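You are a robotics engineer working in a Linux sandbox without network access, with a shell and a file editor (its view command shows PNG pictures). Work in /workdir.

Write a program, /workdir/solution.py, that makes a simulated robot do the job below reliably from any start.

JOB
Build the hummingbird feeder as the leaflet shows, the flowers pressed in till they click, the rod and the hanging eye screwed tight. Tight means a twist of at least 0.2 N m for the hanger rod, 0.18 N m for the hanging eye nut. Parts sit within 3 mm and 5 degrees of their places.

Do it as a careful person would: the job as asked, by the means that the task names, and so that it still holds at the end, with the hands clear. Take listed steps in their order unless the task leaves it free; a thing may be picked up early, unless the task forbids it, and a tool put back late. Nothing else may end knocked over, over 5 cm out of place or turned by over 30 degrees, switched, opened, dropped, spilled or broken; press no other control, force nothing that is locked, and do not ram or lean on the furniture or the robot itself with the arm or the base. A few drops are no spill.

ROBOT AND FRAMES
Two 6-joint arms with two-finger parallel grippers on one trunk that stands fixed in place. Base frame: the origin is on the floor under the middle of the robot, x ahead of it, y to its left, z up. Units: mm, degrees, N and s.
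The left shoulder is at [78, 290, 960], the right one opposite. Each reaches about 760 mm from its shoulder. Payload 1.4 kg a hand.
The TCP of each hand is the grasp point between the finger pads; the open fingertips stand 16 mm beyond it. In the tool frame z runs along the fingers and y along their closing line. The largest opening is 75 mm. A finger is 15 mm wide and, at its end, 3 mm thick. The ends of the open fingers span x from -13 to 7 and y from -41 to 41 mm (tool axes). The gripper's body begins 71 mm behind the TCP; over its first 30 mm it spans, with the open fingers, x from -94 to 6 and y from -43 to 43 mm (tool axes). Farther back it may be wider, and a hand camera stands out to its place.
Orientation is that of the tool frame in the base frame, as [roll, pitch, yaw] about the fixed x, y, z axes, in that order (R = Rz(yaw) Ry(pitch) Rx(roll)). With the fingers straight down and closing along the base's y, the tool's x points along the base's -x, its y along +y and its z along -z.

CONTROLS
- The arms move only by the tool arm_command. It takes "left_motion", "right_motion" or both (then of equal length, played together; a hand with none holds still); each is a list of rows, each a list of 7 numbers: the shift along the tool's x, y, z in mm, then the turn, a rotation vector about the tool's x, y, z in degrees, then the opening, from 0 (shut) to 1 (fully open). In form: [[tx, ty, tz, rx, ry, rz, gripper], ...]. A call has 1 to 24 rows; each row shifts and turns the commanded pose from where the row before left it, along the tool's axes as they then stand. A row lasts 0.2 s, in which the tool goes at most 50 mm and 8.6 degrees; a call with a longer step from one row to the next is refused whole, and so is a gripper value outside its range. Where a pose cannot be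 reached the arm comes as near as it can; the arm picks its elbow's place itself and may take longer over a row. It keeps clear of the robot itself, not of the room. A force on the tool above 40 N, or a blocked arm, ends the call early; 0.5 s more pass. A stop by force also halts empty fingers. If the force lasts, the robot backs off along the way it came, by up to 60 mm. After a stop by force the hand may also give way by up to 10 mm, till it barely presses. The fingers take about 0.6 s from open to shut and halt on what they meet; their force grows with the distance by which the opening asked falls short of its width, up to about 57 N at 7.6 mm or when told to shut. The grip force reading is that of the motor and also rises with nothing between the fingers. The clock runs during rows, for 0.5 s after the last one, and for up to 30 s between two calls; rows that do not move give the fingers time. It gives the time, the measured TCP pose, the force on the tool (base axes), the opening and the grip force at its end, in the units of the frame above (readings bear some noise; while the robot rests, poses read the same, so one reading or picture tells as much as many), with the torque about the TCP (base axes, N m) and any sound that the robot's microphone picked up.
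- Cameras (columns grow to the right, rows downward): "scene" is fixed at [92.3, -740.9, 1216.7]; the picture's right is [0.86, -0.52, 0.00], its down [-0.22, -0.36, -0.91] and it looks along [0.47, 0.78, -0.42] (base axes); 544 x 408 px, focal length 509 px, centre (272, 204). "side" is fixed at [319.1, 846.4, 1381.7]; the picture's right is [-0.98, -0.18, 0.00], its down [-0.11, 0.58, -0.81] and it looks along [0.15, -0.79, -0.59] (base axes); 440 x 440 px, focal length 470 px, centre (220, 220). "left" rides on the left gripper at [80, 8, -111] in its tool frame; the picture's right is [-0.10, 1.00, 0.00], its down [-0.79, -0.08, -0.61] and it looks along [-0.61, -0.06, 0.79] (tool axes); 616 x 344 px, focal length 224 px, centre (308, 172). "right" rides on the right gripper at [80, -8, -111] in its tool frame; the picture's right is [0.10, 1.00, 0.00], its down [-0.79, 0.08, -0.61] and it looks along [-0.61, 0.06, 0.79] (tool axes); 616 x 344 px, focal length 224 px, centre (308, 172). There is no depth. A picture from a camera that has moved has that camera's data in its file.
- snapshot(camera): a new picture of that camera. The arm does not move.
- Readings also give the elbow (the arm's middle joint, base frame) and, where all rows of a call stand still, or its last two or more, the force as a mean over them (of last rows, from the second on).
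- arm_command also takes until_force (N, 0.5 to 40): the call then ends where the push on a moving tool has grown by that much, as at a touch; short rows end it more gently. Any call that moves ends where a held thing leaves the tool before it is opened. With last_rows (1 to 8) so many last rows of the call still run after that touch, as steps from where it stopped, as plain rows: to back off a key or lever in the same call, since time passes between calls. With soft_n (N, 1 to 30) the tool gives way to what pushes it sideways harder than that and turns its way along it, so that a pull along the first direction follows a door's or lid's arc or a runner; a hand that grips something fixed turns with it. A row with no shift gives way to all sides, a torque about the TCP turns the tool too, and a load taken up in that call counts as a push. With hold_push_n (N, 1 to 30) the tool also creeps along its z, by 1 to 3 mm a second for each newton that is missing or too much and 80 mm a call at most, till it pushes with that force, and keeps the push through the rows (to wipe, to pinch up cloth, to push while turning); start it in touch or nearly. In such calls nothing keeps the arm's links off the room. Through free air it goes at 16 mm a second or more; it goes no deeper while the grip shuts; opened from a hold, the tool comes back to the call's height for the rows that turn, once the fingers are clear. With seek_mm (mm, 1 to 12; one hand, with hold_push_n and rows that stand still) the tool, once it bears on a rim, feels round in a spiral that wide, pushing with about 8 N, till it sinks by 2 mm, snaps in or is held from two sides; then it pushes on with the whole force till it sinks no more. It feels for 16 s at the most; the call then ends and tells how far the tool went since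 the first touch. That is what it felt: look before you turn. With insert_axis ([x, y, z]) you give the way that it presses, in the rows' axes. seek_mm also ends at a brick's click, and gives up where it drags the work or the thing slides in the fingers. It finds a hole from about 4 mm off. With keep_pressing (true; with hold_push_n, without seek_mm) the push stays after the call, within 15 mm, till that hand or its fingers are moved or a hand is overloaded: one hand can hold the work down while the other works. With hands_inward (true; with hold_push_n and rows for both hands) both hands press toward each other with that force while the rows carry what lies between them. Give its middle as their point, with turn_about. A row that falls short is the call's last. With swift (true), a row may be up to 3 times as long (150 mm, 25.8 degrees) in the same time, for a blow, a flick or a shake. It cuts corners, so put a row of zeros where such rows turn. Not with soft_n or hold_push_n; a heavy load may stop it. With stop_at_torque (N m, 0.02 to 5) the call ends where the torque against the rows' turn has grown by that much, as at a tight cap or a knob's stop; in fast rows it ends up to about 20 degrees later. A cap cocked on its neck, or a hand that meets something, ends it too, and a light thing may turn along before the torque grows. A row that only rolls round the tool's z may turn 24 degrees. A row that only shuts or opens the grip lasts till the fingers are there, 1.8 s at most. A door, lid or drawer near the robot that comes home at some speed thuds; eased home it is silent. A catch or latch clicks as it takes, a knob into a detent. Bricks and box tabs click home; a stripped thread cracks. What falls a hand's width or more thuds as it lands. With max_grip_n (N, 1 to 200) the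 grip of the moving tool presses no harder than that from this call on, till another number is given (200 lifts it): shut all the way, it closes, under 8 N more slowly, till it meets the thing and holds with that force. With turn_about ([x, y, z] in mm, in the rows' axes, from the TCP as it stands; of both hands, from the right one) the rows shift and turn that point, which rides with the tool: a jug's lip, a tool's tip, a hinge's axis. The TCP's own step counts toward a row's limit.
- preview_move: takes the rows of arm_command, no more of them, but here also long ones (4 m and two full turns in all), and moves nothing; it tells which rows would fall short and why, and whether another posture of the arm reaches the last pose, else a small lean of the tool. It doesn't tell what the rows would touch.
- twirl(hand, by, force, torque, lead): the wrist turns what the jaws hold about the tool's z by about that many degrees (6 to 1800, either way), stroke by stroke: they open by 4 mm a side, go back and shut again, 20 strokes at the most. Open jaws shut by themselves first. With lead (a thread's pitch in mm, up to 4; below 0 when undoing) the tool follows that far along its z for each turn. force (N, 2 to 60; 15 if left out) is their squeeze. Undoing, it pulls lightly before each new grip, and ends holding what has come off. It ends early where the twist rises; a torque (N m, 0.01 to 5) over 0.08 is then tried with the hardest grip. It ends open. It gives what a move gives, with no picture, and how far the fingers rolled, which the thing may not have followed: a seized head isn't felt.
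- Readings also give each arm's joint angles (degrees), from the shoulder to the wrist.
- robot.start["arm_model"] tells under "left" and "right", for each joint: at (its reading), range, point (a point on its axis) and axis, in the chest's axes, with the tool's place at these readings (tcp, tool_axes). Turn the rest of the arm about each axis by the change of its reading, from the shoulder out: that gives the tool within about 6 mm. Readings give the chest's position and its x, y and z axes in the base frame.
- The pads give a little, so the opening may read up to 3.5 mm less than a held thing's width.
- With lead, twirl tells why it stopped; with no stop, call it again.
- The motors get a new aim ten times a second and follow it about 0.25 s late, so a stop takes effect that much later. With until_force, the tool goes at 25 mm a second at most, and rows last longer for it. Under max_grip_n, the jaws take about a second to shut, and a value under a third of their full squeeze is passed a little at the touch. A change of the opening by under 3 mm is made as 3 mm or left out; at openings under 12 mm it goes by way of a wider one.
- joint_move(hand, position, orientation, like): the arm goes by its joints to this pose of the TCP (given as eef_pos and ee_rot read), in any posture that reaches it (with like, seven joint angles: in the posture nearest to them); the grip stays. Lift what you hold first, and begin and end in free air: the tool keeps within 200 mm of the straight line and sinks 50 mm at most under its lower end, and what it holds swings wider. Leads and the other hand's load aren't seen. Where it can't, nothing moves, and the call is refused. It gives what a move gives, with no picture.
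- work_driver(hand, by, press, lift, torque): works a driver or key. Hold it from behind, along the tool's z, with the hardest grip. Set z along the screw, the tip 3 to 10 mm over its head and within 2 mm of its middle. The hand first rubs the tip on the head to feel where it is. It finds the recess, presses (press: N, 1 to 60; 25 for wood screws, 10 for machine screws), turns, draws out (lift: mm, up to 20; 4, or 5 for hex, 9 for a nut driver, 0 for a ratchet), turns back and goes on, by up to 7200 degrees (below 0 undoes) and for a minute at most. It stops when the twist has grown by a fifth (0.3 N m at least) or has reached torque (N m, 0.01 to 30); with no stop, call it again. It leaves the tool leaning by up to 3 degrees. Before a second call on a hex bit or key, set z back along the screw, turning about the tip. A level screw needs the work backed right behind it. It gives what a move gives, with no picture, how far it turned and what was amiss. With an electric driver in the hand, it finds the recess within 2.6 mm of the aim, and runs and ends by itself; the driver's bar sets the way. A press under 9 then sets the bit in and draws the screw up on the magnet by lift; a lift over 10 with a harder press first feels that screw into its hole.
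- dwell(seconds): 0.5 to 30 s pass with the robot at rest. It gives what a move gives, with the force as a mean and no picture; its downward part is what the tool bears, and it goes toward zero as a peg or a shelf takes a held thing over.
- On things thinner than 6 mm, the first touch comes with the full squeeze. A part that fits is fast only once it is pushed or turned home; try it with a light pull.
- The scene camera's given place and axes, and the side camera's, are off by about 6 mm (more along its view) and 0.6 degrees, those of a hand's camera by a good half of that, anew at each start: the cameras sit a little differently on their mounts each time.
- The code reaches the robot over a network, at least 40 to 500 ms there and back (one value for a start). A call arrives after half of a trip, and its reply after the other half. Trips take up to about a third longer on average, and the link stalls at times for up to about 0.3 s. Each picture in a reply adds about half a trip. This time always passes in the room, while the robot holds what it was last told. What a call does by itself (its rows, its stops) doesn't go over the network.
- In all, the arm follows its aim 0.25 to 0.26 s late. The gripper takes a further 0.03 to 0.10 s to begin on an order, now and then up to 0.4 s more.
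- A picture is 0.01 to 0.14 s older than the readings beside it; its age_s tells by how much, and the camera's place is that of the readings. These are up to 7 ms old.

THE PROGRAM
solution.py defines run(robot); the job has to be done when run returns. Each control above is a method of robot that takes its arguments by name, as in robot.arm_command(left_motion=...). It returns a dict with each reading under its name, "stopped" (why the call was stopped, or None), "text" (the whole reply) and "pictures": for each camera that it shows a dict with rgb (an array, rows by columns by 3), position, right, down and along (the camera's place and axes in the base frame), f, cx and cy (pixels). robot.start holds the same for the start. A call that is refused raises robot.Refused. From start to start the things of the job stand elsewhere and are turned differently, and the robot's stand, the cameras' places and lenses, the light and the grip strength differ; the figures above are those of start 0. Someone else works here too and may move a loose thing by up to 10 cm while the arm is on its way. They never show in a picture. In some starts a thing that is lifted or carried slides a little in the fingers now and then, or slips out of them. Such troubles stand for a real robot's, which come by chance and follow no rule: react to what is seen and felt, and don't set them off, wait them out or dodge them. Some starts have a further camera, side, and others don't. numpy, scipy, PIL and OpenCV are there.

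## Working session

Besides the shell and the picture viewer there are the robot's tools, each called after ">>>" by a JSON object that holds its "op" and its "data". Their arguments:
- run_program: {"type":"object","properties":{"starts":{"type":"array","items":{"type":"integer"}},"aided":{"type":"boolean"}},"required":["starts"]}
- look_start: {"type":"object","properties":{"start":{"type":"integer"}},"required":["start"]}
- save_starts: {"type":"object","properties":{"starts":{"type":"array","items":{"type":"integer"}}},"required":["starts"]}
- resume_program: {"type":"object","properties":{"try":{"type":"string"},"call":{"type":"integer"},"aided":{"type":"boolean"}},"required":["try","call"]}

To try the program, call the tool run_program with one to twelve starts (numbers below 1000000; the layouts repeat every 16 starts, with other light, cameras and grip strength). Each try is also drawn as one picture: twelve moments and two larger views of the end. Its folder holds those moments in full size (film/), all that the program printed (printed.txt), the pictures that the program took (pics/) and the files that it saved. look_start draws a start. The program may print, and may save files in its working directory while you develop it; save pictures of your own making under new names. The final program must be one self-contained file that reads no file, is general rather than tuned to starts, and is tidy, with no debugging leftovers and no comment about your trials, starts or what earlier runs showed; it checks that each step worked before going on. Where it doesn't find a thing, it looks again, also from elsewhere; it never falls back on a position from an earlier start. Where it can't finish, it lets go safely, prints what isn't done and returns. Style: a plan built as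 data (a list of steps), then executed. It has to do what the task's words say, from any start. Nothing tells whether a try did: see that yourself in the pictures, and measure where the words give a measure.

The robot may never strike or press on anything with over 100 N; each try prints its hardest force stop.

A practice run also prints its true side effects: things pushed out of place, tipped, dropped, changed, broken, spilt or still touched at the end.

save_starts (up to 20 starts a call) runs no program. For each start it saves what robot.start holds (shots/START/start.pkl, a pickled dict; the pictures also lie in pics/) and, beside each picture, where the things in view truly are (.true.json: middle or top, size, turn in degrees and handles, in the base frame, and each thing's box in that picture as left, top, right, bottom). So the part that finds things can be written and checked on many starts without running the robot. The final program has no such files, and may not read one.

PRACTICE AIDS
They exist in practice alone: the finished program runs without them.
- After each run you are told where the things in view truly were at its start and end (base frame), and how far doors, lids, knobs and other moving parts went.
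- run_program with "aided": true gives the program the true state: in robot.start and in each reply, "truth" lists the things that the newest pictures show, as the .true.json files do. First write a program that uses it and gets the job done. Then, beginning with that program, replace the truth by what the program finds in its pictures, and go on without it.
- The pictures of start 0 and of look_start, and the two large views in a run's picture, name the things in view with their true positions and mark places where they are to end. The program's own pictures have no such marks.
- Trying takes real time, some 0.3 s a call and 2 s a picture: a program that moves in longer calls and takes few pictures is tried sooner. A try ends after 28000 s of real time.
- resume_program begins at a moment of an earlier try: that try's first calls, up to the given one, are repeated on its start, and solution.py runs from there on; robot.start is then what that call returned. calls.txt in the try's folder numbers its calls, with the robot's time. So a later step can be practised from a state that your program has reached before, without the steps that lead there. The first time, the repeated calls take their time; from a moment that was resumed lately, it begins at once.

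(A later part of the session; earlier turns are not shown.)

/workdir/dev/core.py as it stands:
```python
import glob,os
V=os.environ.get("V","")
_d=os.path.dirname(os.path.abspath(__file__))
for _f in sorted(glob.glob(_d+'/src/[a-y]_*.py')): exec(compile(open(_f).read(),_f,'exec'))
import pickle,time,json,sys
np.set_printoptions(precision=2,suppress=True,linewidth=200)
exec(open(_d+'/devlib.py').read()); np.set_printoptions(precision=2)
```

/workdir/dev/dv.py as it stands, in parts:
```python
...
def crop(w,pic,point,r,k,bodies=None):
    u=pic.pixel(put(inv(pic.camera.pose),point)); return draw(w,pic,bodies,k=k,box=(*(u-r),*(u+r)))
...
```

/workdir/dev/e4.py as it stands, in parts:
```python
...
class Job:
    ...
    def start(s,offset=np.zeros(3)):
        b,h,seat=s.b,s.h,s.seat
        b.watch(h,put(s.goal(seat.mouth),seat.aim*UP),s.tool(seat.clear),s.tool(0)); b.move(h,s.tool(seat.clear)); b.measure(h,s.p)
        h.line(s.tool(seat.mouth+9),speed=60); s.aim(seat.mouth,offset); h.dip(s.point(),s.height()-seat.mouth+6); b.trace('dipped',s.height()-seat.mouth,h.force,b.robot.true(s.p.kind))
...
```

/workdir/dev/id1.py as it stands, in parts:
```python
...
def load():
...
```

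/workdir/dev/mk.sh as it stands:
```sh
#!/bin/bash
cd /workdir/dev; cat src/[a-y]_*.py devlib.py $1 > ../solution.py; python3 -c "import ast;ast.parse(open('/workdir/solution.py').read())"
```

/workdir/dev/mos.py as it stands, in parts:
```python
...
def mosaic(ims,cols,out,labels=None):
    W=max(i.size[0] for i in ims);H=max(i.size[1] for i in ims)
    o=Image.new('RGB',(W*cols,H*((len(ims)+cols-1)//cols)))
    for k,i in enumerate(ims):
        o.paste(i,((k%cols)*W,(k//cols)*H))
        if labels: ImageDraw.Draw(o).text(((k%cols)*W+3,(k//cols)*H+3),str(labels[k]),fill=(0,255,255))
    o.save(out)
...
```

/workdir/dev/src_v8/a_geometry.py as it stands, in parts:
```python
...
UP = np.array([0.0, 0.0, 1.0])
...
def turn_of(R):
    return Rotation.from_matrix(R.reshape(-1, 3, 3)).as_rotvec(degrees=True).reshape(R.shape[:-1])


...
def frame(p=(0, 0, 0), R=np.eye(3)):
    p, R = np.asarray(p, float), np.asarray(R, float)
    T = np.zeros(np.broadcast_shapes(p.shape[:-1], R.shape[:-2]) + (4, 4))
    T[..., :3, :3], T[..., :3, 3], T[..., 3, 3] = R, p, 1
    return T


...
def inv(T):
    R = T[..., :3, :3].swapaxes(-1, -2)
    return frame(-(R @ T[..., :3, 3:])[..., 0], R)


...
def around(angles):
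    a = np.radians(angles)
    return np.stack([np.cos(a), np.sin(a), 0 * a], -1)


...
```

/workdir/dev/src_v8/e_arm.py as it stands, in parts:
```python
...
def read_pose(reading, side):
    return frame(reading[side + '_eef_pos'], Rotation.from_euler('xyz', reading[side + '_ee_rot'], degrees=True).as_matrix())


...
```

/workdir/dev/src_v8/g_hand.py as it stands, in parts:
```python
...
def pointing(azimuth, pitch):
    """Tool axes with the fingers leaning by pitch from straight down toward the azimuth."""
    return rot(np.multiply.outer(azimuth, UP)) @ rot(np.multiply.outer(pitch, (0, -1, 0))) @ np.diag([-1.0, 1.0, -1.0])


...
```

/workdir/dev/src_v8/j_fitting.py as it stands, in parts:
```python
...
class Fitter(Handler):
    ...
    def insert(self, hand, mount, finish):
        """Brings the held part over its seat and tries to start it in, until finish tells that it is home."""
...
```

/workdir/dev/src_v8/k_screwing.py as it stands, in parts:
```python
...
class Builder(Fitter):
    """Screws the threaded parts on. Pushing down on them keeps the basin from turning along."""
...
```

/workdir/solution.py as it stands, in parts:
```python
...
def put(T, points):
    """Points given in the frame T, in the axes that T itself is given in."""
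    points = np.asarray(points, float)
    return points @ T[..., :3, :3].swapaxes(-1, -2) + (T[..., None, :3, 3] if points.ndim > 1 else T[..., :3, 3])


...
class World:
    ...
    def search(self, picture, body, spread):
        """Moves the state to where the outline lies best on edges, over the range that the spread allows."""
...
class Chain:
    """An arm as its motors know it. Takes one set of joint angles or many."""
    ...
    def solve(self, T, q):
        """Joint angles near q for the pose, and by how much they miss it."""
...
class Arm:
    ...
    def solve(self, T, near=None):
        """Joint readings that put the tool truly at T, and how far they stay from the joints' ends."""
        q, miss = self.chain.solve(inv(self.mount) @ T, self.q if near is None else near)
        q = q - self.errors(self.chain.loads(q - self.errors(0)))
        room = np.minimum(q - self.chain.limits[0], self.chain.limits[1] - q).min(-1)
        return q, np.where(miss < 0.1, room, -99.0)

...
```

View /workdir/runs/024_start405/film.png

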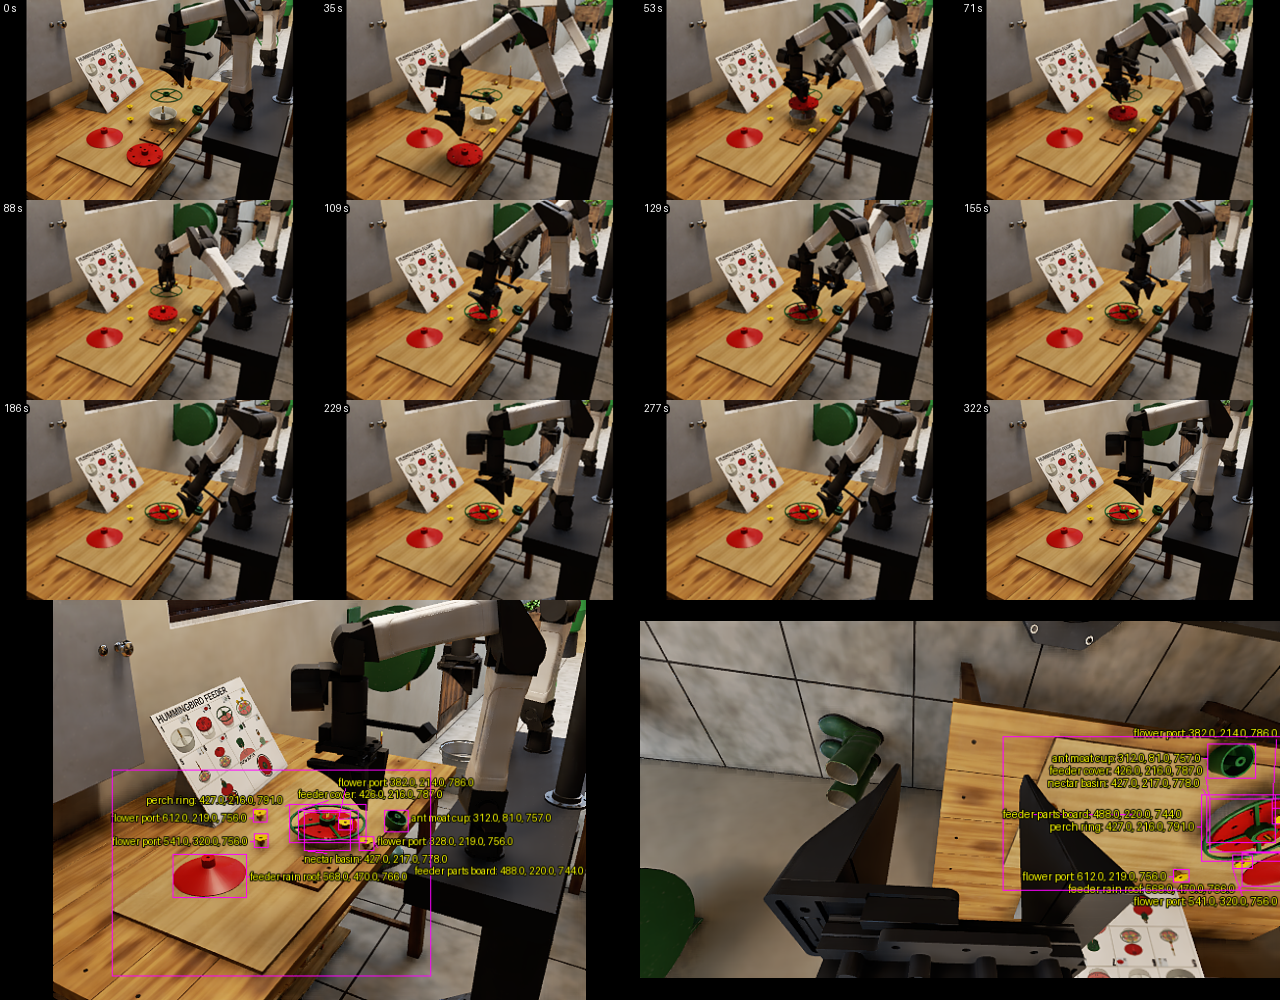

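```bash
cd /workdir/dev; ls ../runs/024_start405/pics | tr '\n' ' ' | sed 's/[0-9]*_[a-z]*.json//g' | cut -c1-1500; echo; cat ../runs/024_start405/pics/103_left.json; cat mos.py; ls ../runs/024_start405/film; cat src/h_grasps.py
```

```text
 000_left.png  000_right.png  000_scene.png  000_side.png  002_left.png  005_left.png  007_right.png  010_right.png  012_left.png  015_left.png  017_left.png  019_left.png  026_left.png  030_left.png  031_right.png  033_left.png  034_right.png  036_left.png  037_right.png  044_left.png  045_right.png  048_right.png  052_left.png  054_left.png  062_left.png  066_left.png  067_right.png  069_left.png  070_right.png  072_left.png  073_right.png  078_left.png  079_right.png  082_left.png  084_left.png  086_left.png  092_left.png  095_left.png  096_right.png  099_left.png  100_right.png  102_left.png  103_right.png  105_left.png  106_right.png  109_left.png  110_right.png  114_left.png  115_right.png  118_left.png  122_left.png  124_left.png  139_left.png  141_left.png  144_left.png  146_left.png  160_left.png  162_left.png  165_left.png  167_left.png  181_left.png  183_left.png  186_left.png  188_left.png  202_left.png  204_left.png  207_left.png  209_left.png  223_left.png  225_left.png  227_left.png  229_left.png 

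import sys
from PIL import Image, ImageDraw
def mosaic(ims,cols,out,labels=None):
    W=max(i.size[0] for i in ims);H=max(i.size[1] for i in ims)
    o=Image.new('RGB',(W*cols,H*((len(ims)+cols-1)//cols)))
    for k,i in enumerate(ims):
        o.paste(i,((k%cols)*W,(k//cols)*H))
        if labels: ImageDraw.Draw(o).text(((k%cols)*W+3,(k//cols)*H+3),str(labels[k]),fill=(0,255,255))
    o.save(out)
def crops(lst,out,cols=3,size=420,flip=True):
    ims=[]
    for f,cx,cy,w in lst:
        i=Image.open(f).crop((cx-w//2,cy-w//2,cx+w//2,cy+w//2)).resize((size,size),Image.BICUBIC)
        ims.append(i.rotate(180) if flip else i)
    mosaic(ims,cols,out)
00_0s.png
01_35s.png
02_53s.png
03_71s.png
04_88s.png
05_109s.png
06_129s.png
07_155s.png
08_186s.png
09_229s.png
10_277s.png
11_322s.png


# ---------------------------------------------------------------- choosing grasps

# Where on its axis a part is held and how wide it is there, how low the fingertips may go, how far the TCP stays
# back, how hard the fingers press, every how many degrees the part offers them a grip, and how far the TCP lies beside it.
Hold = namedtuple('Hold', 'height width floor depth force every beside', defaults=[15, 1.5])
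HOLDS = {'cover': Hold(21, 25.6, 11.5, 4, 35), 'ring': Hold(10, 37.2, 2.5, 4, 30), 'flower': Hold(22, 30.5, 13.5, 5, 42, 60, 3.5),
         'rod': Hold(106, 5.6, 84, 0, 40), 'roof': Hold(35, 26.8, 26.5, 4, 35), 'cup': Hold(16, 51.5, 3, 3, 20),
         'nut': Hold(8, 26, 2, 8, 40), 'basin': Hold(64, 6.6, 58.3, 4, 57)}
STEM_HOLD = Hold(9, 16, -np.inf, 12, 25, beside=0)
SHAFT_HOLD = Hold(45, 7.6, 24, 0, 40)
ANY_HOLD = Hold(12, 46, 3, 4, 20, beside=0)

# How uncertain a hand's camera is about the distance of a small part in that hand, and how much it usually errs.
MISJUDGED = {'flower': (1.5, -1.8), 'nut': (1.5, 0.0)}
AZIMUTHS = np.arange(24) * 15.0

# A part is set down at pose, turned by one of turns; it comes from rise above, and is then screwed on by twist.
# A firm goal needs the grip that the part offers. The fingers should not lean by more than lean; to spare them
# that, the part may be left tilted by as much as it rights itself.
Goal = namedtuple('Goal', 'pose turns rise twist firm lean rights', defaults=[0, False, 90, 0])
Grasp = namedtuple('Grasp', 'cost hand hold tool turn opening')


def upright(pose):
    return angle(pose[:3, 2], UP) < 30


def on_its_head(pose):
    return angle(pose[:3, 2], UP) > 150


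def hold_for(part, pose, goal):
    """A flower on its head is held by its stem, and a rod that is to stay lying near its heavy end."""
    if on_its_head(pose):
        return STEM_HOLD
    return SHAFT_HOLD if part.kind == 'rod' and not upright(goal.pose) else HOLDS[part.kind]


def footprint(part, pose):
    """The point of the table right under the middle of a part."""
    return np.append(put(pose, part.shape.middle)[:2], put(pose, part.shape.cloud)[:, 2].min())


def tip_height(poses, opening=0.0):
    return put(poses, [(x, y, TIP) for x in (6.4, -5.5) for y in (opening / 2, -opening / 2)])[..., 2].min(-1)


def grips(hold, pitches, first=0.0):
    """Tool poses in the part's frame, by azimuth and pitch, each as deep as the fingertips may go."""
    poses = frame(hold.height * UP, pointing(first + AZIMUTHS[:, None], pitches[None, :])) @ frame((hold.beside, 0, 0))
    depth = np.clip((hold.floor - tip_height(poses)) / np.maximum(-poses[..., 2, 2], 0.3), hold.depth, 12.5)
    return poses @ frame(-depth[..., None] * UP)


def strain(hand, poses, *further):
    """A cost for each tool pose, infinite unless the arm reaches it and the further poses that belong to it."""
    cost, down = np.full(poses.shape[:-2], np.inf), poses[..., 2, 2] < 0.1
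    if down.any():
        q, room = hand.reach(poses[down])
        for pose in further:
            good = room > 3
            if good.any():
                room[good] = np.minimum(room[good], hand.reach(pose[down][good])[1])
        lean = angle(poses[down][:, :3, 2], -UP)
        cost[down] = np.where(room > 3, 3.5 * ramp(room, 18, 3) ** 2 + (lean / 35) ** 2 + (q[:, 5] / 110) ** 2 + ((q[:, 4] - 90) / 50) ** 2, np.inf)
    return cost


def placing_strain(hand, goal, tools):
    poses = goal.pose @ tools
    return strain(hand, poses, raised(poses, goal.rise), *([goal.pose @ spin(-goal.twist) @ tools] if goal.twist else []))


def crowding(hand, pose, points, width, floor, own=()):
    """A cost for how near the gripper comes to things, at the pose and on its way there."""
    near, low = hand.clearance(pose @ frame(np.outer((0, -15, -35), UP)), points, width)
    palm = min(put(pose, block.corners)[:, 2].min() for block in PALM + FINGER[2:]) - hand.world.board
    if len(own) and hand.clearance(pose[None], own, width)[0][0] < 1 or near.min() < 2.5 or low[0] < floor + 1.5 or palm < 8:
        return np.inf
    return 3 * ramp(near.min(), 10, 2.5) ** 2 + 2 * ramp(palm, 25, 8) ** 2


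def spared(pitch, goal):
    """By how much a part that rights itself is left tilted, so that the gripper stays clear of the table."""
    return np.clip(pitch - np.clip(pitch, -30, 40), -goal.rights, goal.rights)


def best_grasp(hand, part, hold, pose, goal, others):
    """The best way for a hand to take the part from the pose to the goal, clear of the points in others."""
    floor = put(pose, part.shape.cloud)[:, 2].min()
    pitches = np.arange(-30, 61, 7.5) if upright(pose) else np.arange(-130, 131, 7.5) + 180 * on_its_head(pose)
    tools = grips(hold, pitches, 0 if upright(pose) else heading(pose[2, :3]))
    shallower = np.clip(floor + 2.5 - tip_height(pose @ tools, hold.width + 22), 0, 11)
    tools = tools @ frame(-shallower[..., None] * UP)
    taking, take = pose @ tools, np.full(tools.shape[:2], np.inf)
    askew = AZIMUTHS[:, None] % (hold.every if upright(pose) or on_its_head(pose) else 180) > 0
    offered = ~(askew & goal.firm) & (np.abs(taking[..., 2, 1]) < 0.55)
    take[offered] = strain(hand, taking[offered], raised(taking[offered], 35))
    take += 3 * askew + (shallower / 2.5) ** 2
    if np.isinf(take.min()):
        return None
    place, steps = np.full(take.shape, np.inf), np.round(np.asarray(goal.turns) / 15).astype(int)
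    useful = np.any([np.roll(np.isfinite(take), step, 0) for step in steps], 0)
    placed = grips(hold, pitches - spared(pitches, goal)) if goal.rights else tools
    place[useful] = placing_strain(hand, goal, placed[useful])
    place += ((pitches - 12) / 45) ** 2 * upright(goal.pose) + (np.maximum(pitches - goal.lean, 0) / 4) ** 2
    place += (spared(pitches, goal) / 20) ** 2
    costs = take[:, None] + place[(np.arange(24)[:, None] + steps) % 24]
    own = put(pose, part.shape.cloud[norm(part.shape.cloud[:, :2]) > hold.width / 2 + 3])
    openings, fetching, leaving, best = ((min(OPEN, hold.width + 20), 0), (hold.width + 11, 2.2)), {}, {}, None
    for index in np.argsort(costs, axis=None)[:1500]:
        i, k, j = np.unravel_index(index, costs.shape)
        cost, n = costs[i, k, j], (i + steps[k]) % 24
        if not np.isfinite(cost) or best and cost > best.cost - 0.1:
            break
        if (i, j) not in fetching:
            fetching[i, j] = min((crowding(hand, taking[i, j], others, width, floor, own) + extra, width) for width, extra in openings)
        if np.isfinite(fetching[i, j][0]) and (n, j) not in leaving:
            leaving[n, j] = crowding(hand, goal.pose @ placed[n, j], others, hold.width + 8, hand.world.board - BOARD)
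        cost += fetching[i, j][0] + leaving.get((n, j), 0)
        if np.isfinite(cost) and (best is None or cost < best.cost):
            best = Grasp(cost, hand, hold, tools[i, j], goal.turns[k], fetching[i, j][1])
    return best


def righted(hand, goal):
    """The held part's pose in the tool once it has righted itself."""
    local = hand.held.local
    return moved(local, np.eye(6)[4] * -spared(heading(-local[[2, 0], 2]), goal))


def best_turn(hand, goal):
    """The turn at which the hand best sets down what it holds, as that now sits between its fingers."""
    tools, others = spin(np.array(goal.turns)) @ inv(righted(hand, goal)), hand.obstacles(arms=False)
    costs = [cost + min(5, crowding(hand, goal.pose @ tool, others, hand.width + 8, hand.world.board - BOARD)) if cost < np.inf else cost
             for cost, tool in zip(placing_strain(hand, goal, tools), tools)]
    return goal.turns[np.argmin(costs)] if min(costs) < np.inf else Nonecat: ../runs/024_start405/pics/103_left.json: No such file or directory
```

```bash
cd /workdir/dev; rm -f /tmp/c.png; python3 - <<'E'
from mos import *
import json
d='/workdir/runs/024_start405/pics/'
N=['122_left','124_left','144_left','146_left','165_left','167_left']
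mosaic([Image.open(d+n+'.png') for n in N],2,'/tmp/c.png',N)
for n in N[1::2]: print(json.load(open(d+n+'.json')))
E
mkdir -p /tmp/f; python3 - <<'E'
import sys; sys.path.insert(0,'/workdir/dev')
from mos import *
d='/workdir/runs/024_start405/film/'
ims=[Image.open(d+n) for n in ('07_155s.png','08_186s.png','10_277s.png')]
print(ims[0].size)
mosaic([i.crop((int(i.size[0]*.35),int(i.size[1]*.2),int(i.size[0]*.85),int(i.size[1]*.8))).resize((540,490),Image.BICUBIC) for i in ims],3,'/tmp/d.png')
E
```

```text
{'position': [175.3, 213.0, 867.8], 'right': [-0.0081, 0.9962, 0.0863], 'down': [0.4084, -0.0754, 0.9097], 'along': [0.9127, 0.0426, -0.4062], 'f': 223.5, 'cx': 308.0, 'cy': 172.0, 'age_s': 0.023}
{'position': [170.4, 214.4, 869.9], 'right': [-0.0091, 0.9962, 0.0864], 'down': [0.4088, -0.0752, 0.9095], 'along': [0.9126, 0.0435, -0.4065], 'f': 223.5, 'cx': 308.0, 'cy': 172.0, 'age_s': 0.025}
{'position': [171.0, 211.9, 870.3], 'right': [-0.0174, 0.9958, 0.0894], 'down': [0.4112, -0.0744, 0.9085], 'along': [0.9114, 0.0526, -0.4082], 'f': 223.5, 'cx': 308.0, 'cy': 172.0, 'age_s': 0.044}
(640, 400)
```

View /tmp/c.png

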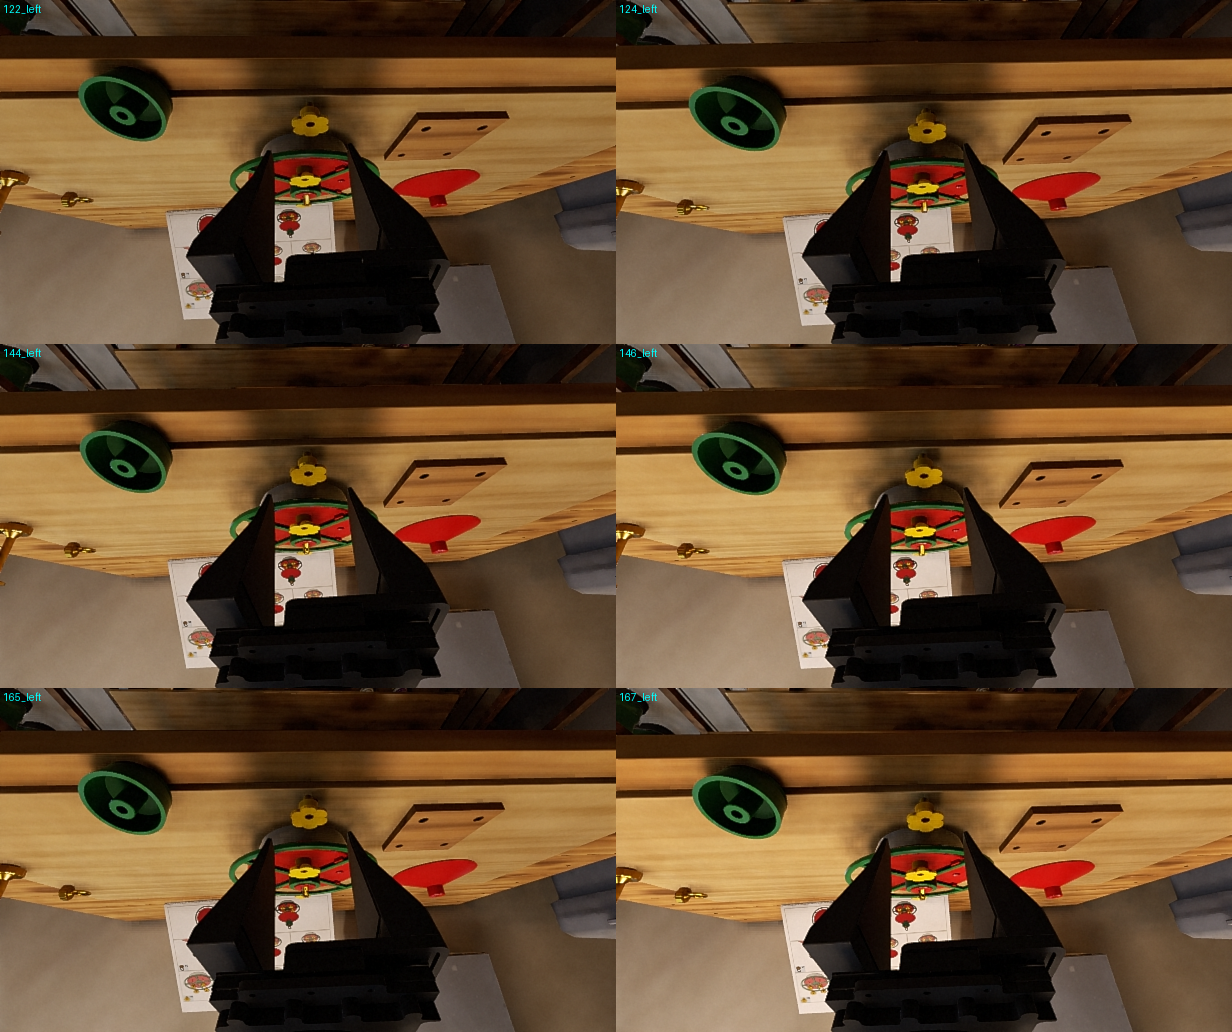

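View /tmp/d.png

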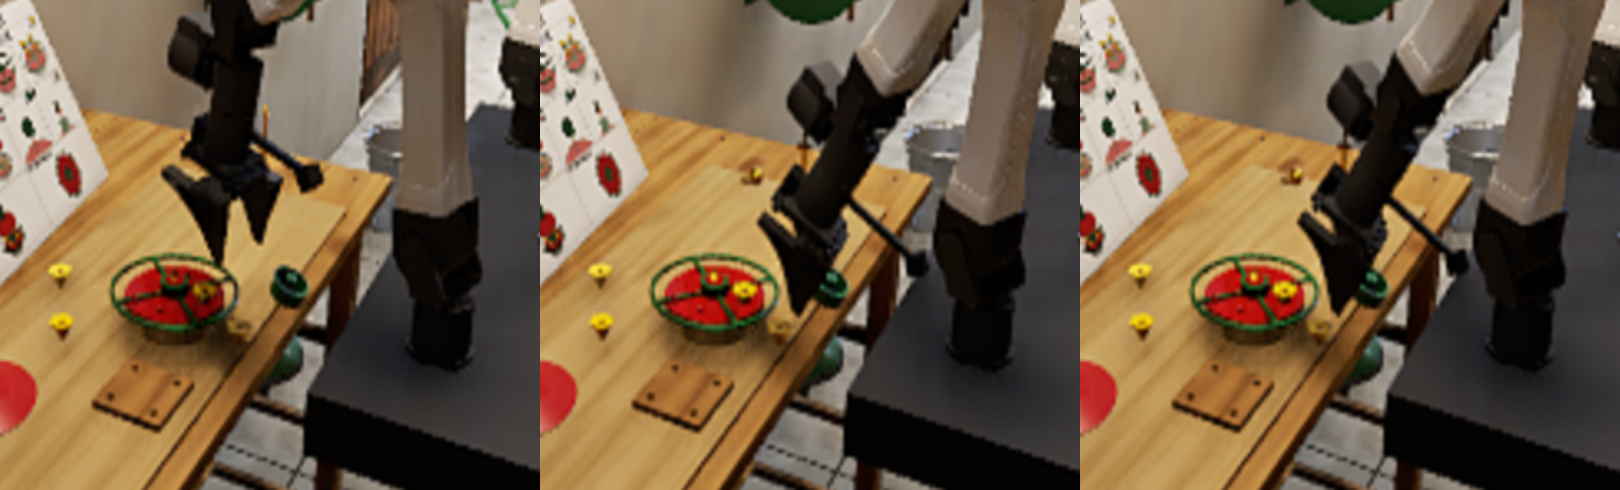

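```bash
cd /workdir/dev; cat src/e_arm.py; sed -n '/class Chain/,$p' src/a_geometry.py; grep -n "PALM\|FINGER\|CAMERA\|class Block" -A1 src/b_shapes.py | head -60; grep -ln preview_move *.py; grep -rh "preview" ../runs/00*/printed.txt | head
```

```text
# ---------------------------------------------------------------- arms

JOINTS = [0, 1, 3, 4, 5, 6]
ELBOW_RANGE = (28.5, 157.0)


def read_pose(reading, side):
    return frame(reading[side + '_eef_pos'], Rotation.from_euler('xyz', reading[side + '_ee_rot'], degrees=True).as_matrix())


class Chain:
    """An arm as its motors know it. Takes one set of joint angles or many."""

    def __init__(self, start, side):
        model, chest = start['arm_model'][side], np.array(start['chest position'], float)
        self.zero, self.limits = np.array(model['at'])[JOINTS], np.array(model['range'], float)[JOINTS].T
        self.limits[:, 2] = ELBOW_RANGE
        self.points, self.axes = np.array(model['point'])[JOINTS] + chest, unit(np.array(model['axis'])[JOINTS])
        self.tool = frame(model['tcp'] + chest, nearest_rotation(model['tool_axes']))
        self.twists = np.zeros((6, 4, 4))
        self.twists[:, :3, :3] = np.cross(np.eye(3), self.axes[:, None])
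        self.twists[:, :3, 3] = np.cross(self.points, self.axes)

    def links(self, q):
        """The tool's pose, and a point and the axis of each joint."""
        a = np.radians(q - self.zero)[..., None, None]
        E = np.eye(4) + np.sin(a) * self.twists + (1 - np.cos(a)) * (self.twists @ self.twists)
        for i in range(1, 6):
            E[..., i, :, :] = E[..., i - 1, :, :] @ E[..., i, :, :]
        R = E[..., :3, :3]
        return E[..., 5, :, :] @ self.tool, (R @ self.points[..., None])[..., 0] + E[..., :3, 3], (R @ self.axes[..., None])[..., 0]

    def jacobian(self, q):
        T, points, axes = self.links(q)
        return T, np.concatenate([np.radians(np.cross(axes, T[..., None, :3, 3] - points)), axes], -1).swapaxes(-1, -2)

    def loads(self, q):
        """How hard the gripper's weight pulls on each joint."""
        T, points, axes = self.links(q)
        return (np.cross(put(T, (-40, 0, -80))[..., None, :] - points, -UP) * axes).sum(-1) / 160

    def solve(self, T, q):
        """Joint angles near q for the pose, and by how much they miss it."""
        q = np.broadcast_to(np.maximum(q, self.limits[0] - 12), T.shape[:-2] + (6,))
        for _ in range(14):
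            F, J = self.jacobian(q)
            miss = gap(F, T)
            if np.abs(miss).max() < 2e-3:
                break
            Jt = J.swapaxes(-1, -2)
            step = np.linalg.solve(Jt @ J + 1e-3 * np.eye(6), Jt @ miss[..., None])[..., 0]
            q = q + step * np.minimum(1, 35 / (np.abs(step).max(-1, keepdims=True) + 1e-9))
            q = np.clip(q, self.limits[0] - 12, self.limits[1] + 12)
        return q, np.abs(miss).max(-1)


class Arm:
    """An arm as it truly stands: its joints are offset, have play and bend under the gripper's weight.

    Its camera always has the same view of a held part, so it misjudges that part's distance by the same amount each time.
    """
    PLAY = np.array([0.12, 0.06, 0.06, 0.08, 0.1, 0.15])
    fitted = False

    def __init__(self, world, start, side):
        self.world, self.side, self.chain = world, side, Chain(start, side)
        self.offset = world.unknowns([1.0, 1.0, 1.0, 1.8, 1.8, 4.0])
        self.play = world.unknowns(self.PLAY)
        self.bend = world.unknowns([0, 0.12, 0.12, 0.3, 0.4, 0], np.array([0, 0.05, 0.08, 0.7, 0.5, 0]))
        self.shoulder = Body(world, None, frame(self.chain.points[0]), [2, 2, 2, 0.6, 0.6, 0])
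        picture = start['pictures'][side]
        eye = frame(picture['position'], nearest_rotation([picture['right'], picture['down'], picture['along']]))
        self.camera = Body(world, self, inv(read_pose(start, side)) @ eye, [3, 3, 3, 0.35, 0.35, 0.35])
        self.q, self.held, self.misjudged = self.chain.zero, None, world.unknowns([0.0])[0]
        self.read(start)
        world.arms.append(self)

    def read(self, reading):
        """Takes in a reading; the tool's pose in it is finer than its joint angles."""
        q = np.array(reading[self.side + '_joint angles'])[JOINTS]
        T, J = self.chain.jacobian(q)
        weight = np.array([0.3, 0.3, 0.3, 1, 1, 1])
        J = weight[:, None] * J
        q = q + np.linalg.solve(J.T @ J + np.eye(6), J.T @ (weight * gap(T, read_pose(reading, self.side))))
        travel, world = np.abs(q - self.q), self.world
        kept = np.ones(len(world.state))
        kept[self.play] = np.exp(-np.maximum(travel - 0.04, 0) / 1.0)
        world.state, world.spread = world.state * kept, world.spread * np.outer(kept, kept)
        world.spread[self.play, self.play] += self.PLAY ** 2 * (1 - kept[self.play] ** 2)
        world.spread[self.offset, self.offset] += 4e-5 * travel
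        self.q, self.load, self.width, self.memo = q, self.chain.loads(q), reading[self.side + '_grip_width'], None

    def leeway(self):
        return np.zeros(len(self.world.state))

    def errors(self, load):
        state = self.world.state
        return state[self.offset] + state[self.play] + state[self.bend] * load

    @property
    def mount(self):
        return self.shoulder.local @ inv(self.shoulder.base)

    def pose_at(self, q):
        return self.mount @ self.chain.links(q + self.errors(self.chain.loads(q)))[0]

    def kinematics(self):
        key = self.world.state[self.offset[0]:self.shoulder.at[-1] + 1].tobytes()
        if self.memo is None or self.memo[0] != key:
            T, J = self.chain.jacobian(self.q + self.errors(self.load))
            self.memo = key, self.mount @ T, J
        return self.memo[1:]

    @property
    def pose(self):
        return self.kinematics()[0]

    def jacobian(self):
        T, by_joint = self.kinematics()
        J = lever(T[:3, 3] - self.shoulder.place) @ self.shoulder.jacobian()
        J[:, self.offset] = J[:, self.play] = by_joint
        J[:, self.bend] = by_joint * self.load
        return J

    def solve(self, T, near=None):
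        """Joint readings that put the tool truly at T, and how far they stay from the joints' ends."""
        q, miss = self.chain.solve(inv(self.mount) @ T, self.q if near is None else near)
        q = q - self.errors(self.chain.loads(q - self.errors(0)))
        room = np.minimum(q - self.chain.limits[0], self.chain.limits[1] - q).min(-1)
        return q, np.where(miss < 0.1, room, -99.0)

    def blocks(self, pose=None, width=None):
        pose, width = self.pose if pose is None else pose, self.width if width is None else width
        jaws = [pose @ frame((0, side * width / 2, 0), np.diag([1.0, side, 1.0])) for side in (1, -1)]
        return [(jaw, block) for jaw in jaws for block in FINGER] + [(pose, block) for block in PALM]
5:FINGER = [Block((16, (6.4, -5.5), (0, 2.7)), (-12, (6.5, -29.5), (0, 7.5))),
6-          Block((-12, (6.5, -29.5), (0, 7.5)), (-32, (7, -50), (0, 16))),
--
8:PALM = [Block((-68, (6, -94), (-50, 50)), (-101, (6, -94), (-45, 45))),
9-        Block((-101, (-10, -95), (-36, 36)), (-270, (10, -95), (-50, 50))),
--
11:FINGER_EDGES = [([(6.3, 2.8, 14.9), (6.4, 4.7, 4), (6.5, 7.5, -12), (6.9, 12.4, -24.6)], (0.3, 1, 0)),
12-                ([(-6.1, 0.2, 13.8), (-17.6, 0.2, 0.5), (-36.4, 1.4, -20.1)], (-0.3, -1, 0)),
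--
91:            for path, out in FINGER_EDGES:
92-                path = (np.array(path) + (0, width / 2, 0)) * (1, side, 1)
e1.py
```

```bash
cd /workdir/dev; sed -n 1,14p src/b_shapes.py; cat > e11.py <<'E'
def run(robot):
    b=Builder(robot); out=[]
    for hand in b.hands:
        T0=read_pose(robot.start,hand.side); s=hand.chain.points[0]
        for pitch in (0,15,30,45,60):
            for az in ((-60,-40,-16,0,20,45) if hand.side=='left' else (0,16,50)):
                for z in (755,800):
                    poses=frame(s*(1,1,0)+np.outer(np.arange(420,180,-10),around(az))+z*UP,pointing(az,pitch))
                    steps=inv(np.concatenate([T0[None],poses[:-1]]))@poses
                    rows=np.c_[steps[:,:3,3],turn_of(steps[:,:3,:3]),np.ones(len(steps))]
                    try: r=robot.preview_move(**{hand.side+'_motion':rows.tolist()})
                    except robot.Refused as e: r=dict(text='REFUSED '+str(e))
                    out.append((hand.side,pitch,az,z,poses,r))
    pickle.dump(out,open('preview.pkl','wb'))
    print(out[28][:4],out[28][5]['text'][:900])
E
./mk.sh e11.py
```

```text
# ---------------------------------------------------------------- shapes

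FINGER = [Block((16, (6.4, -5.5), (0, 2.7)), (-12, (6.5, -29.5), (0, 7.5))),
          Block((-12, (6.5, -29.5), (0, 7.5)), (-32, (7, -50), (0, 16))),
          Block((-32, (7, -50), (0, 16)), (-50, (7, -92), (0, 25)), (-70, (7, -100), (0, 25)))]
PALM = [Block((-68, (6, -94), (-50, 50)), (-101, (6, -94), (-45, 45))),
        Block((-101, (-10, -95), (-36, 36)), (-270, (10, -95), (-50, 50))),
        Block((-103, (70, 91), (-22, 22)), (-122, (-10, 105), (-22, 22)), (-138, (70, 87), (-22, 22)))]
FINGER_EDGES = [([(6.3, 2.8, 14.9), (6.4, 4.7, 4), (6.5, 7.5, -12), (6.9, 12.4, -24.6)], (0.3, 1, 0)),
                ([(-6.1, 0.2, 13.8), (-17.6, 0.2, 0.5), (-36.4, 1.4, -20.1)], (-0.3, -1, 0)),
                ([(5.1, 0.3, 15.6), (-6, 0.3, 15.6)], (0, -1, 0.3)),
                ([(5.8, 0.3, 15), (6.5, 2.2, 15.1)], (1, 0, 1))]
```

>>> {"op": "run_program", "data": {"starts": [405,32], "aided": true}}

```text
start 405: the program ran to its end; ended at 5 s after 90 calls; force stops 0; side effects: none; picture: runs/025_start405/film.png
truly, at the start (base frame, mm): nectar basin middle [428.0, 220.0, 778.0], turned -90.0 degrees; feeder cover middle [360.0, 494.0, 758.0], turned 52.0 degrees; perch ring middle [533.0, -19.0, 752.0], turned 32.0 degrees; feeder rain roof middle [568.0, 470.0, 766.0], turned -90.0 degrees; ant moat cup middle [312.0, 81.0, 757.0], turned 31.0 degrees; hanger rod middle [458.0, -170.0, 813.0], turned -90.0 degrees; hanging eye nut middle [554.0, -168.0, 756.0], turned 161.0 degrees; flower port middle [328.0, 219.0, 756.0], turned 157.0 degrees; flower port middle [612.0, 219.0, 756.0], turned 77.0 degrees; flower port middle [541.0, 320.0, 756.0], turned 27.0 degrees; flower port middle [332.0, 316.0, 756.0], turned 68.0 degrees;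 feeder parts board middle [488.0, 220.0, 744.0], turned -90.0 degrees
truly, at the end (base frame, mm): nectar basin middle [428.0, 220.0, 778.0], turned -90.0 degrees; feeder cover middle [360.0, 494.0, 758.0], turned 52.0 degrees; perch ring middle [533.0, -19.0, 752.0], turned 32.0 degrees; feeder rain roof middle [568.0, 470.0, 766.0], turned -90.0 degrees; ant moat cup middle [312.0, 81.0, 757.0], turned 31.0 degrees; hanger rod middle [458.0, -170.0, 813.0], turned -90.0 degrees; hanging eye nut middle [554.0, -168.0, 756.0], turned 161.0 degrees; flower port middle [328.0, 219.0, 756.0], turned 157.0 degrees; flower port middle [612.0, 219.0, 756.0], turned 77.0 degrees; flower port middle [541.0, 320.0, 756.0], turned 27.0 degrees; flower port middle [332.0, 316.0, 756.0], turned 68.0 degrees; feeder parts board middle [488.0, 220.0, 744.0], turned -90.0 degrees
('left', 30, -16, 755) left hand would fall short: row 18, 19, 20, 21, 22, 23, 24 (row 18: the arm would meet the robot's body; short by 9.0 mm and 0.0 degrees; no clear posture reaches the last pose from here; it does with the tool turned by [8.0, 29.0, 0.0] degrees about the base axes)

start 32: the program ran to its end; ended at 43 s after 90 calls; force stops 0; side effects: none; picture: runs/025_start32/film.png
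truly, at the start (base frame, mm): nectar basin middle [568.0, 35.0, 778.0], turned 52.0 degrees; feeder cover middle [452.0, 370.0, 758.0], turned -79.0 degrees; perch ring middle [481.0, -180.0, 752.0], turned -101.0 degrees; feeder rain roof middle [623.0, 322.0, 766.0], turned -89.0 degrees; ant moat cup middle [431.0, 82.0, 758.0], turned -99.0 degrees; hanger rod middle [523.0, -319.0, 813.0], turned -89.0 degrees; hanging eye nut middle [393.0, -324.0, 756.0], turned 82.0 degrees; flower port middle [397.0, 155.0, 756.0], turned 115.0 degrees; flower port middle [393.0, -7.0, 756.0], turned -157.0 degrees; flower port middle [358.0, 48.0, 747.0], turned -88.0 degrees; flower port middle [652.0, 209.0, 756.0], turned -156.0 degrees; feeder parts board middle [547.0, 71.0, 744.0], turned -89.0 degrees
truly, at the end (base frame, mm): nectar basin middle [568.0, 35.0, 778.0], turned 52.0 degrees; feeder cover middle [452.0, 370.0, 758.0], turned -79.0 degrees; perch ring middle [481.0, -180.0, 752.0], turned -101.0 degrees; feeder rain roof middle [623.0, 322.0, 766.0], turned -89.0 degrees; ant moat cup middle [431.0, 82.0, 758.0], turned -99.0 degrees; hanger rod middle [523.0, -319.0, 813.0], turned -89.0 degrees; hanging eye nut middle [393.0, -324.0, 756.0], turned 82.0 degrees; flower port middle [397.0, 155.0, 756.0], turned 115.0 degrees; flower port middle [393.0, -7.0, 756.0], turned -157.0 degrees; flower port middle [358.0, 48.0, 747.0], turned -88.0 degrees; flower port middle [652.0, 209.0, 756.0], turned -156.0 degrees; feeder parts board middle [547.0, 71.0, 744.0], turned -89.0 degrees
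('left', 30, -16, 755) left hand would fall short: row 18, 19, 20, 21, 22, 23, 24 (row 18: the arm would meet the robot's body; short by 8.0 mm and 0.0 degrees; no clear posture reaches the last pose from here; it does with the tool turned by [8.0, 29.0, 0.0] degrees about the base axes)
```

```bash
cd /workdir/dev; cp solution_v8.py ../solution.py; cat > /tmp/v.py <<'E'
import sys,re; sys.path.insert(0,'/workdir/dev')
from dv import *
np.set_printoptions(precision=0,suppress=True,linewidth=200)
A=pickle.load(open('/workdir/runs/025_start405/preview.pkl','rb')); B=pickle.load(open('/workdir/runs/025_start32/preview.pkl','rb'))
st=pickle.load(open('/workdir/shots/5/start.pkl','rb')); C={h:Chain(st,h) for h in ('left','right')}
def first(t):
    m=re.search(r'short: row ([\d, ]+) \(row (\d+): ([^;]*); short by ([\d.]+) mm and ([\d.]+)',t)
    return (list(map(int,m[1].split(','))),m[3],float(m[4]),float(m[5])) if m else None
for a,b in zip(A,B):
    side,pitch,az,z,poses,r=a; f,g=first(r['text']),first(b[5]['text'])
    if not f: print(side[0],pitch,az,z,'ok' if 'short' not in r['text'] or True else '', r['text'][:30]); continue
    k=f[0][0]-1; T=poses[k]
    q=C[side].solve(T,np.array([-az,35,90,35,90,0.]))[0]
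    print(side[0],pitch,az,z,'r',420-10*k,f[1][-12:],f[2],f[3],'|',g and (420-10*(g[0][0]-1),g[2]),'cam',put(T,(92,0,-118)),'q',q)
E
python3 /tmp/v.py
```

```text
l 0 -60 755 r 320 robot's body 5.0 0.0 | (420, 127.0) cam [174. 103. 873.] q [ 60.  38. 110.  33.  90.   0.]
l 0 -60 800 r 320 robot's body 5.0 0.0 | (420, 134.0) cam [174. 103. 918.] q [ 60.  31. 108.  41.  90.   0.]
l 0 -40 755 r 190 robot's body 5.0 0.0 | (190, 5.0) cam [135. 237. 873.] q [ 40.  18. 144.  18.  90.   0.]
l 0 -40 800 r 190 robot's body 5.0 0.0 | (190, 5.0) cam [135. 237. 918.] q [ 40.   8. 141.  30.  90.   0.]
l 0 -16 755 ok every row is in reach
l 0 -16 800 ok every row is in reach
l 0 0 755 ok every row is in reach
l 0 0 800 ok every row is in reach
l 0 20 755 ok every row is in reach
l 0 20 800 ok every row is in reach
l 0 45 755 ok every row is in reach
l 0 45 800 ok every row is in reach
l 15 -60 755 r 330 robot's body 11.0 0.0 | (420, 96.0) cam [165. 118. 845.] q [ 60.  29. 125.  11.  90.   0.]
l 15 -60 800 r 330 robot's body 10.0 0.0 | (420, 105.0) cam [165. 118. 890.] q [ 60.  22. 122.  21.  90.   0.]
l 15 -40 755 r 260 robot's body 8.0 0.0 | (260, 6.0) cam [168. 210. 845.] q [ 40.  18. 143.   4.  90.   0.]
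l 15 -40 800 r 200 robot's body 11.0 0.0 | (200, 11.0) cam [122. 248. 890.] q [ 40.  -4. 153.  16.  90.   0.]
l 15 -16 755 r 230 robot's body 11.0 0.0 | (230, 10.0) cam [166. 270. 845.] q [ 16.  14. 150.   1.  90.   0.]
l 15 -16 800 ok every row is in reach
l 15 0 755 r 230 robot's body 7.0 0.0 | (230, 6.0) cam [170. 300. 845.] q [ -0.  14. 150.   1.  90.  -0.]
l 15 0 800 ok every row is in reach
l 15 20 755 r 240 robot's body 8.0 0.0 | (240, 8.0) cam [173. 341. 845.] q [-20.  15. 147.   2.  90.  -0.]
l 15 20 800 ok every row is in reach
l 15 45 755 r 290 robot's body 5.0 0.0 | (290, 5.0) cam [180. 421. 845.] q [-45.  23. 135.   7.  90.  -0.]
l 15 45 800 ok every row is in reach
l 30 -60 755 r 350 robot's body 9.0 0.0 | (420, 33.0) cam [165. 117. 811.] q [ 60.  25. 136. -12.  90.   0.]
l 30 -60 800 r 350 robot's body 9.0 0.0 | (420, 52.0) cam [165. 117. 856.] q [ 60.  16. 134.  -0.  90.   0.]
l 30 -40 755 r 280 robot's body 6.0 0.0 | (280, 7.0) cam [168. 209. 811.] q [ 40.  16. 153. -19.  90.   0.]
l 30 -40 800 r 280 robot's body 7.0 0.0 | (280, 6.0) cam [168. 209. 856.] q [ 40.   3. 150.  -4.  90.   0.]
l 30 -16 755 r 250 robot's body 9.0 0.0 | (250, 8.0) cam [167. 269. 811.] q [ 16.  11. 160. -22.  90.   0.]
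l 30 -16 800 r 250 robot's body 9.0 0.0 | (250, 9.0) cam [167. 269. 856.] q [ 16.  -3. 157.  -4.  90.   0.]
l 30 0 755 r 250 robot's body 5.0 0.0 | (250, 5.0) cam [171. 300. 811.] q [ -0.  11. 160. -22.  90.  -0.]
l 30 0 800 r 250 robot's body 5.0 0.0 | (250, 5.0) cam [171. 300. 856.] q [ -0.  -3. 157.  -4.  90.  -0.]
l 30 20 755 r 260 robot's body 8.0 0.0 | (260, 8.0) cam [174. 342. 811.] q [-20.  13. 158. -21.  90.  -0.]
l 30 20 800 r 260 robot's body 6.0 0.0 | (260, 6.0) cam [174. 342. 856.] q [-20.  -1. 155.  -4.  90.  -0.]
l 30 45 755 r 310 robot's body 5.0 0.0 | (310, 6.0) cam [181. 421. 811.] q [-45.  20. 146. -16.  90.  -0.]
l 30 45 800 r 310 robot's body 4.0 0.0 | (310, 5.0) cam [181. 421. 856.] q [-45.   9. 144.  -3.  90.  -0.]
l 45 -60 755 r 360 robot's body 7.0 0.0 | (360, 6.0) cam [166. 117. 773.] q [ 60.  27. 148. -40.  90.   0.]
l 45 -60 800 r 360 robot's body 12.0 0.0 | (360, 12.0) cam [166. 117. 818.] q [ 60.  15. 147. -27.  90.   0.]
l 45 -40 755 r 280 robot's body 5.0 0.0 | (280, 7.0) cam [161. 216. 773.] q [ 40.  21. 167. -53.  90.   0.]
l 45 -40 800 r 290 robot's body 7.0 0.0 | (290, 6.0) cam [168. 209. 818.] q [ 40.   3. 163. -31.  90.   0.]
l 45 -16 755 r 250 robot's body 12.0 0.0 | (250, 12.0) cam [157. 272. 773.] q [ 16.  19. 169. -58.  90.   0.]
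l 45 -16 800 r 260 robot's body 9.0 0.0 | (260, 8.0) cam [167. 269. 818.] q [ 16.  -4. 169. -31.  90.   0.]
l 45 0 755 r 250 robot's body 11.0 0.0 | (250, 11.0) cam [161. 300. 773.] q [ -0.  19. 169. -58.  90.  -0.]
l 45 0 800 r 260 robot's body 5.0 0.0 | (260, 5.0) cam [171. 300. 818.] q [ -0.  -4. 169. -31.  90.  -0.]
l 45 20 755 r 260 robot's body 13.0 0.0 | (260, 13.0) cam [165. 338. 773.] q [-20.  20. 169. -56.  90.  -0.]
l 45 20 800 r 270 robot's body 7.0 0.0 | (270, 7.0) cam [174. 342. 818.] q [-20.  -2. 167. -31.  90.  -0.]
l 45 45 755 r 310 robot's body 10.0 0.0 | (310, 11.0) cam [174. 414. 773.] q [-45.  23. 160. -48.  90.  -0.]
l 45 45 800 r 320 robot's body 6.0 0.0 | (320, 6.0) cam [181. 421. 818.] q [-45.   8. 156. -30.  90.  -0.]
l 60 -60 755 r 370 robot's body 4.0 0.0 | (420, 187.0) cam [171. 108. 734.] q [ 60.  39. 155. -74.  90.   0.]
l 60 -60 800 r 370 robot's body 5.0 0.0 | (420, 133.0) cam [171. 108. 779.] q [ 60.  23. 157. -60.  90.   0.]
l 60 -40 755 r 310 he shoulder) 6.0 0.0 | (310, 6.0) cam [184. 196. 734.] q [ 40.  43. 168. -91.  90.   0.]
l 60 -40 800 r 290 robot's body 10.0 0.0 | (290, 9.0) cam [168. 209. 779.] q [ 40.  17. 169. -72.  90.   0.]
l 60 -16 755 r 300 he shoulder) 12.0 1.0 | (310, 6.0) cam [206. 258. 734.] q [ 16.  44. 169. -95.  90.   0.]
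l 60 -16 800 r 280 he shoulder) 10.0 0.0 | (280, 10.0) cam [187. 264. 779.] q [ 16.  15. 169. -73.  90.   0.]
l 60 0 755 r 310 he shoulder) 6.0 0.0 | (300, 12.0) cam [222. 300. 734.] q [ -0.  43. 168. -91.  90.  -0.]
l 60 0 800 r 280 he shoulder) 10.0 0.0 | (280, 10.0) cam [192. 300. 779.] q [ -0.  15. 169. -73.  90.  -0.]
l 60 20 755 r 300 he shoulder) 12.0 1.0 | (300, 12.0) cam [202. 352. 734.] q [-20.  44. 169. -95.  90.  -0.]
l 60 20 800 r 280 he shoulder) 10.0 0.0 | (280, 10.0) cam [184. 345. 779.] q [-20.  15. 169. -73.  90.  -0.]
l 60 45 755 r 310 he shoulder) 5.0 0.0 | (310, 6.0) cam [174. 415. 734.] q [-45.  43. 168. -91.  90.  -0.]
l 60 45 800 r 320 robot's body 6.0 0.0 | (320, 5.0) cam [181. 422. 779.] q [-45.  19. 168. -68.  90.  -0.]
r 0 0 755 ok every row is in reach
r 0 0 800 ok every row is in reach
r 0 16 755 ok every row is in reach
r 0 16 800 ok every row is in reach
r 0 50 755 r 230 robot's body 12.0 0.0 | (230, 12.0) cam [ 149. -194.  873.] q [ 50.  24. 134.  22.  90.   0.]
r 0 50 800 r 230 robot's body 12.0 0.0 | (230, 12.0) cam [ 149. -194.  918.] q [ 50.  16. 132.  33.  90.   0.]
r 15 0 755 r 230 robot's body 7.0 0.0 | (230, 5.0) cam [ 170. -300.  845.] q [  0.  14. 150.   2.  90.   0.]
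r 15 0 800 ok every row is in reach
r 15 16 755 r 230 robot's body 9.0 0.0 | (230, 9.0) cam [ 166. -269.  845.] q [ 16.  14. 150.   2.  90.   0.]
r 15 16 800 ok every row is in reach
r 15 50 755 r 290 robot's body 4.0 0.0 | (280, 12.0) cam [ 169. -169.  845.] q [ 50.  23. 135.   7.  90.   0.]
r 15 50 800 r 250 robot's body 9.0 0.0 | (250, 9.0) cam [ 144. -200.  890.] q [ 50.   7. 142.  16.  90.   0.]
r 30 0 755 r 250 robot's body 5.0 0.0 | (250, 5.0) cam [ 171. -300.  811.] q [  0.  11. 160. -22.  90.   0.]
r 30 0 800 r 250 robot's body 5.0 0.0 | (250, 5.0) cam [ 171. -300.  856.] q [  0.  -3. 157.  -4.  90.   0.]
r 30 16 755 r 250 robot's body 9.0 0.0 | (250, 9.0) cam [ 167. -269.  811.] q [ 16.  11. 160. -22.  90.   0.]
r 30 16 800 r 250 robot's body 9.0 0.0 | (250, 9.0) cam [ 167. -269.  856.] q [ 16.  -3. 157.  -4.  90.   0.]
r 30 50 755 r 300 robot's body 13.0 0.0 | (300, 12.0) cam [ 163. -176.  811.] q [ 50.  19. 148. -17.  90.   0.]
r 30 50 800 r 300 robot's body 13.0 0.0 | (300, 12.0) cam [ 163. -176.  856.] q [ 50.   7. 146.  -3.  90.   0.]
r 45 0 755 r 250 robot's body 11.0 0.0 | (250, 9.0) cam [ 161. -300.  773.] q [  0.  19. 169. -58.  90.   0.]
r 45 0 800 r 260 robot's body 4.0 0.0 | (260, 4.0) cam [ 171. -300.  818.] q [  0.  -4. 169. -31.  90.   0.]
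r 45 16 755 r 250 robot's body 10.0 0.0 | (250, 11.0) cam [ 157. -272.  773.] q [ 16.  19. 169. -58.  90.   0.]
r 45 16 800 r 260 robot's body 9.0 0.0 | (260, 7.0) cam [ 167. -269.  818.] q [ 16.  -4. 169. -31.  90.   0.]
r 45 50 755 r 300 robot's body 9.0 0.0 | (300, 7.0) cam [ 157. -184.  773.] q [ 50.  22. 162. -49.  90.   0.]
r 45 50 800 r 320 robot's body 4.0 0.0 | (320, 4.0) cam [ 170. -169.  818.] q [ 50.   8. 156. -30.  90.   0.]
r 60 0 755 r 300 he shoulder) 12.0 1.0 | (300, 12.0) cam [ 212. -300.  734.] q [  0.  44. 169. -95.  90.   0.]
r 60 0 800 r 280 he shoulder) 10.0 0.0 | (280, 9.0) cam [ 192. -300.  779.] q [  0.  15. 169. -73.  90.   0.]
r 60 16 755 r 300 he shoulder) 12.0 1.0 | (300, 12.0) cam [ 206. -258.  734.] q [ 16.  44. 169. -95.  90.   0.]
r 60 16 800 r 280 he shoulder) 10.0 0.0 | (280, 9.0) cam [ 187. -264.  779.] q [ 16.  15. 169. -73.  90.   0.]
r 60 50 755 r 300 he shoulder) 12.0 1.0 | (310, 5.0) cam [ 157. -184.  734.] q [ 50.  44. 169. -95.  90.   0.]
r 60 50 800 r 320 robot's body 6.0 0.0 | (320, 6.0) cam [ 170. -168.  779.] q [ 50.  19. 168. -68.  90.   0.]
```

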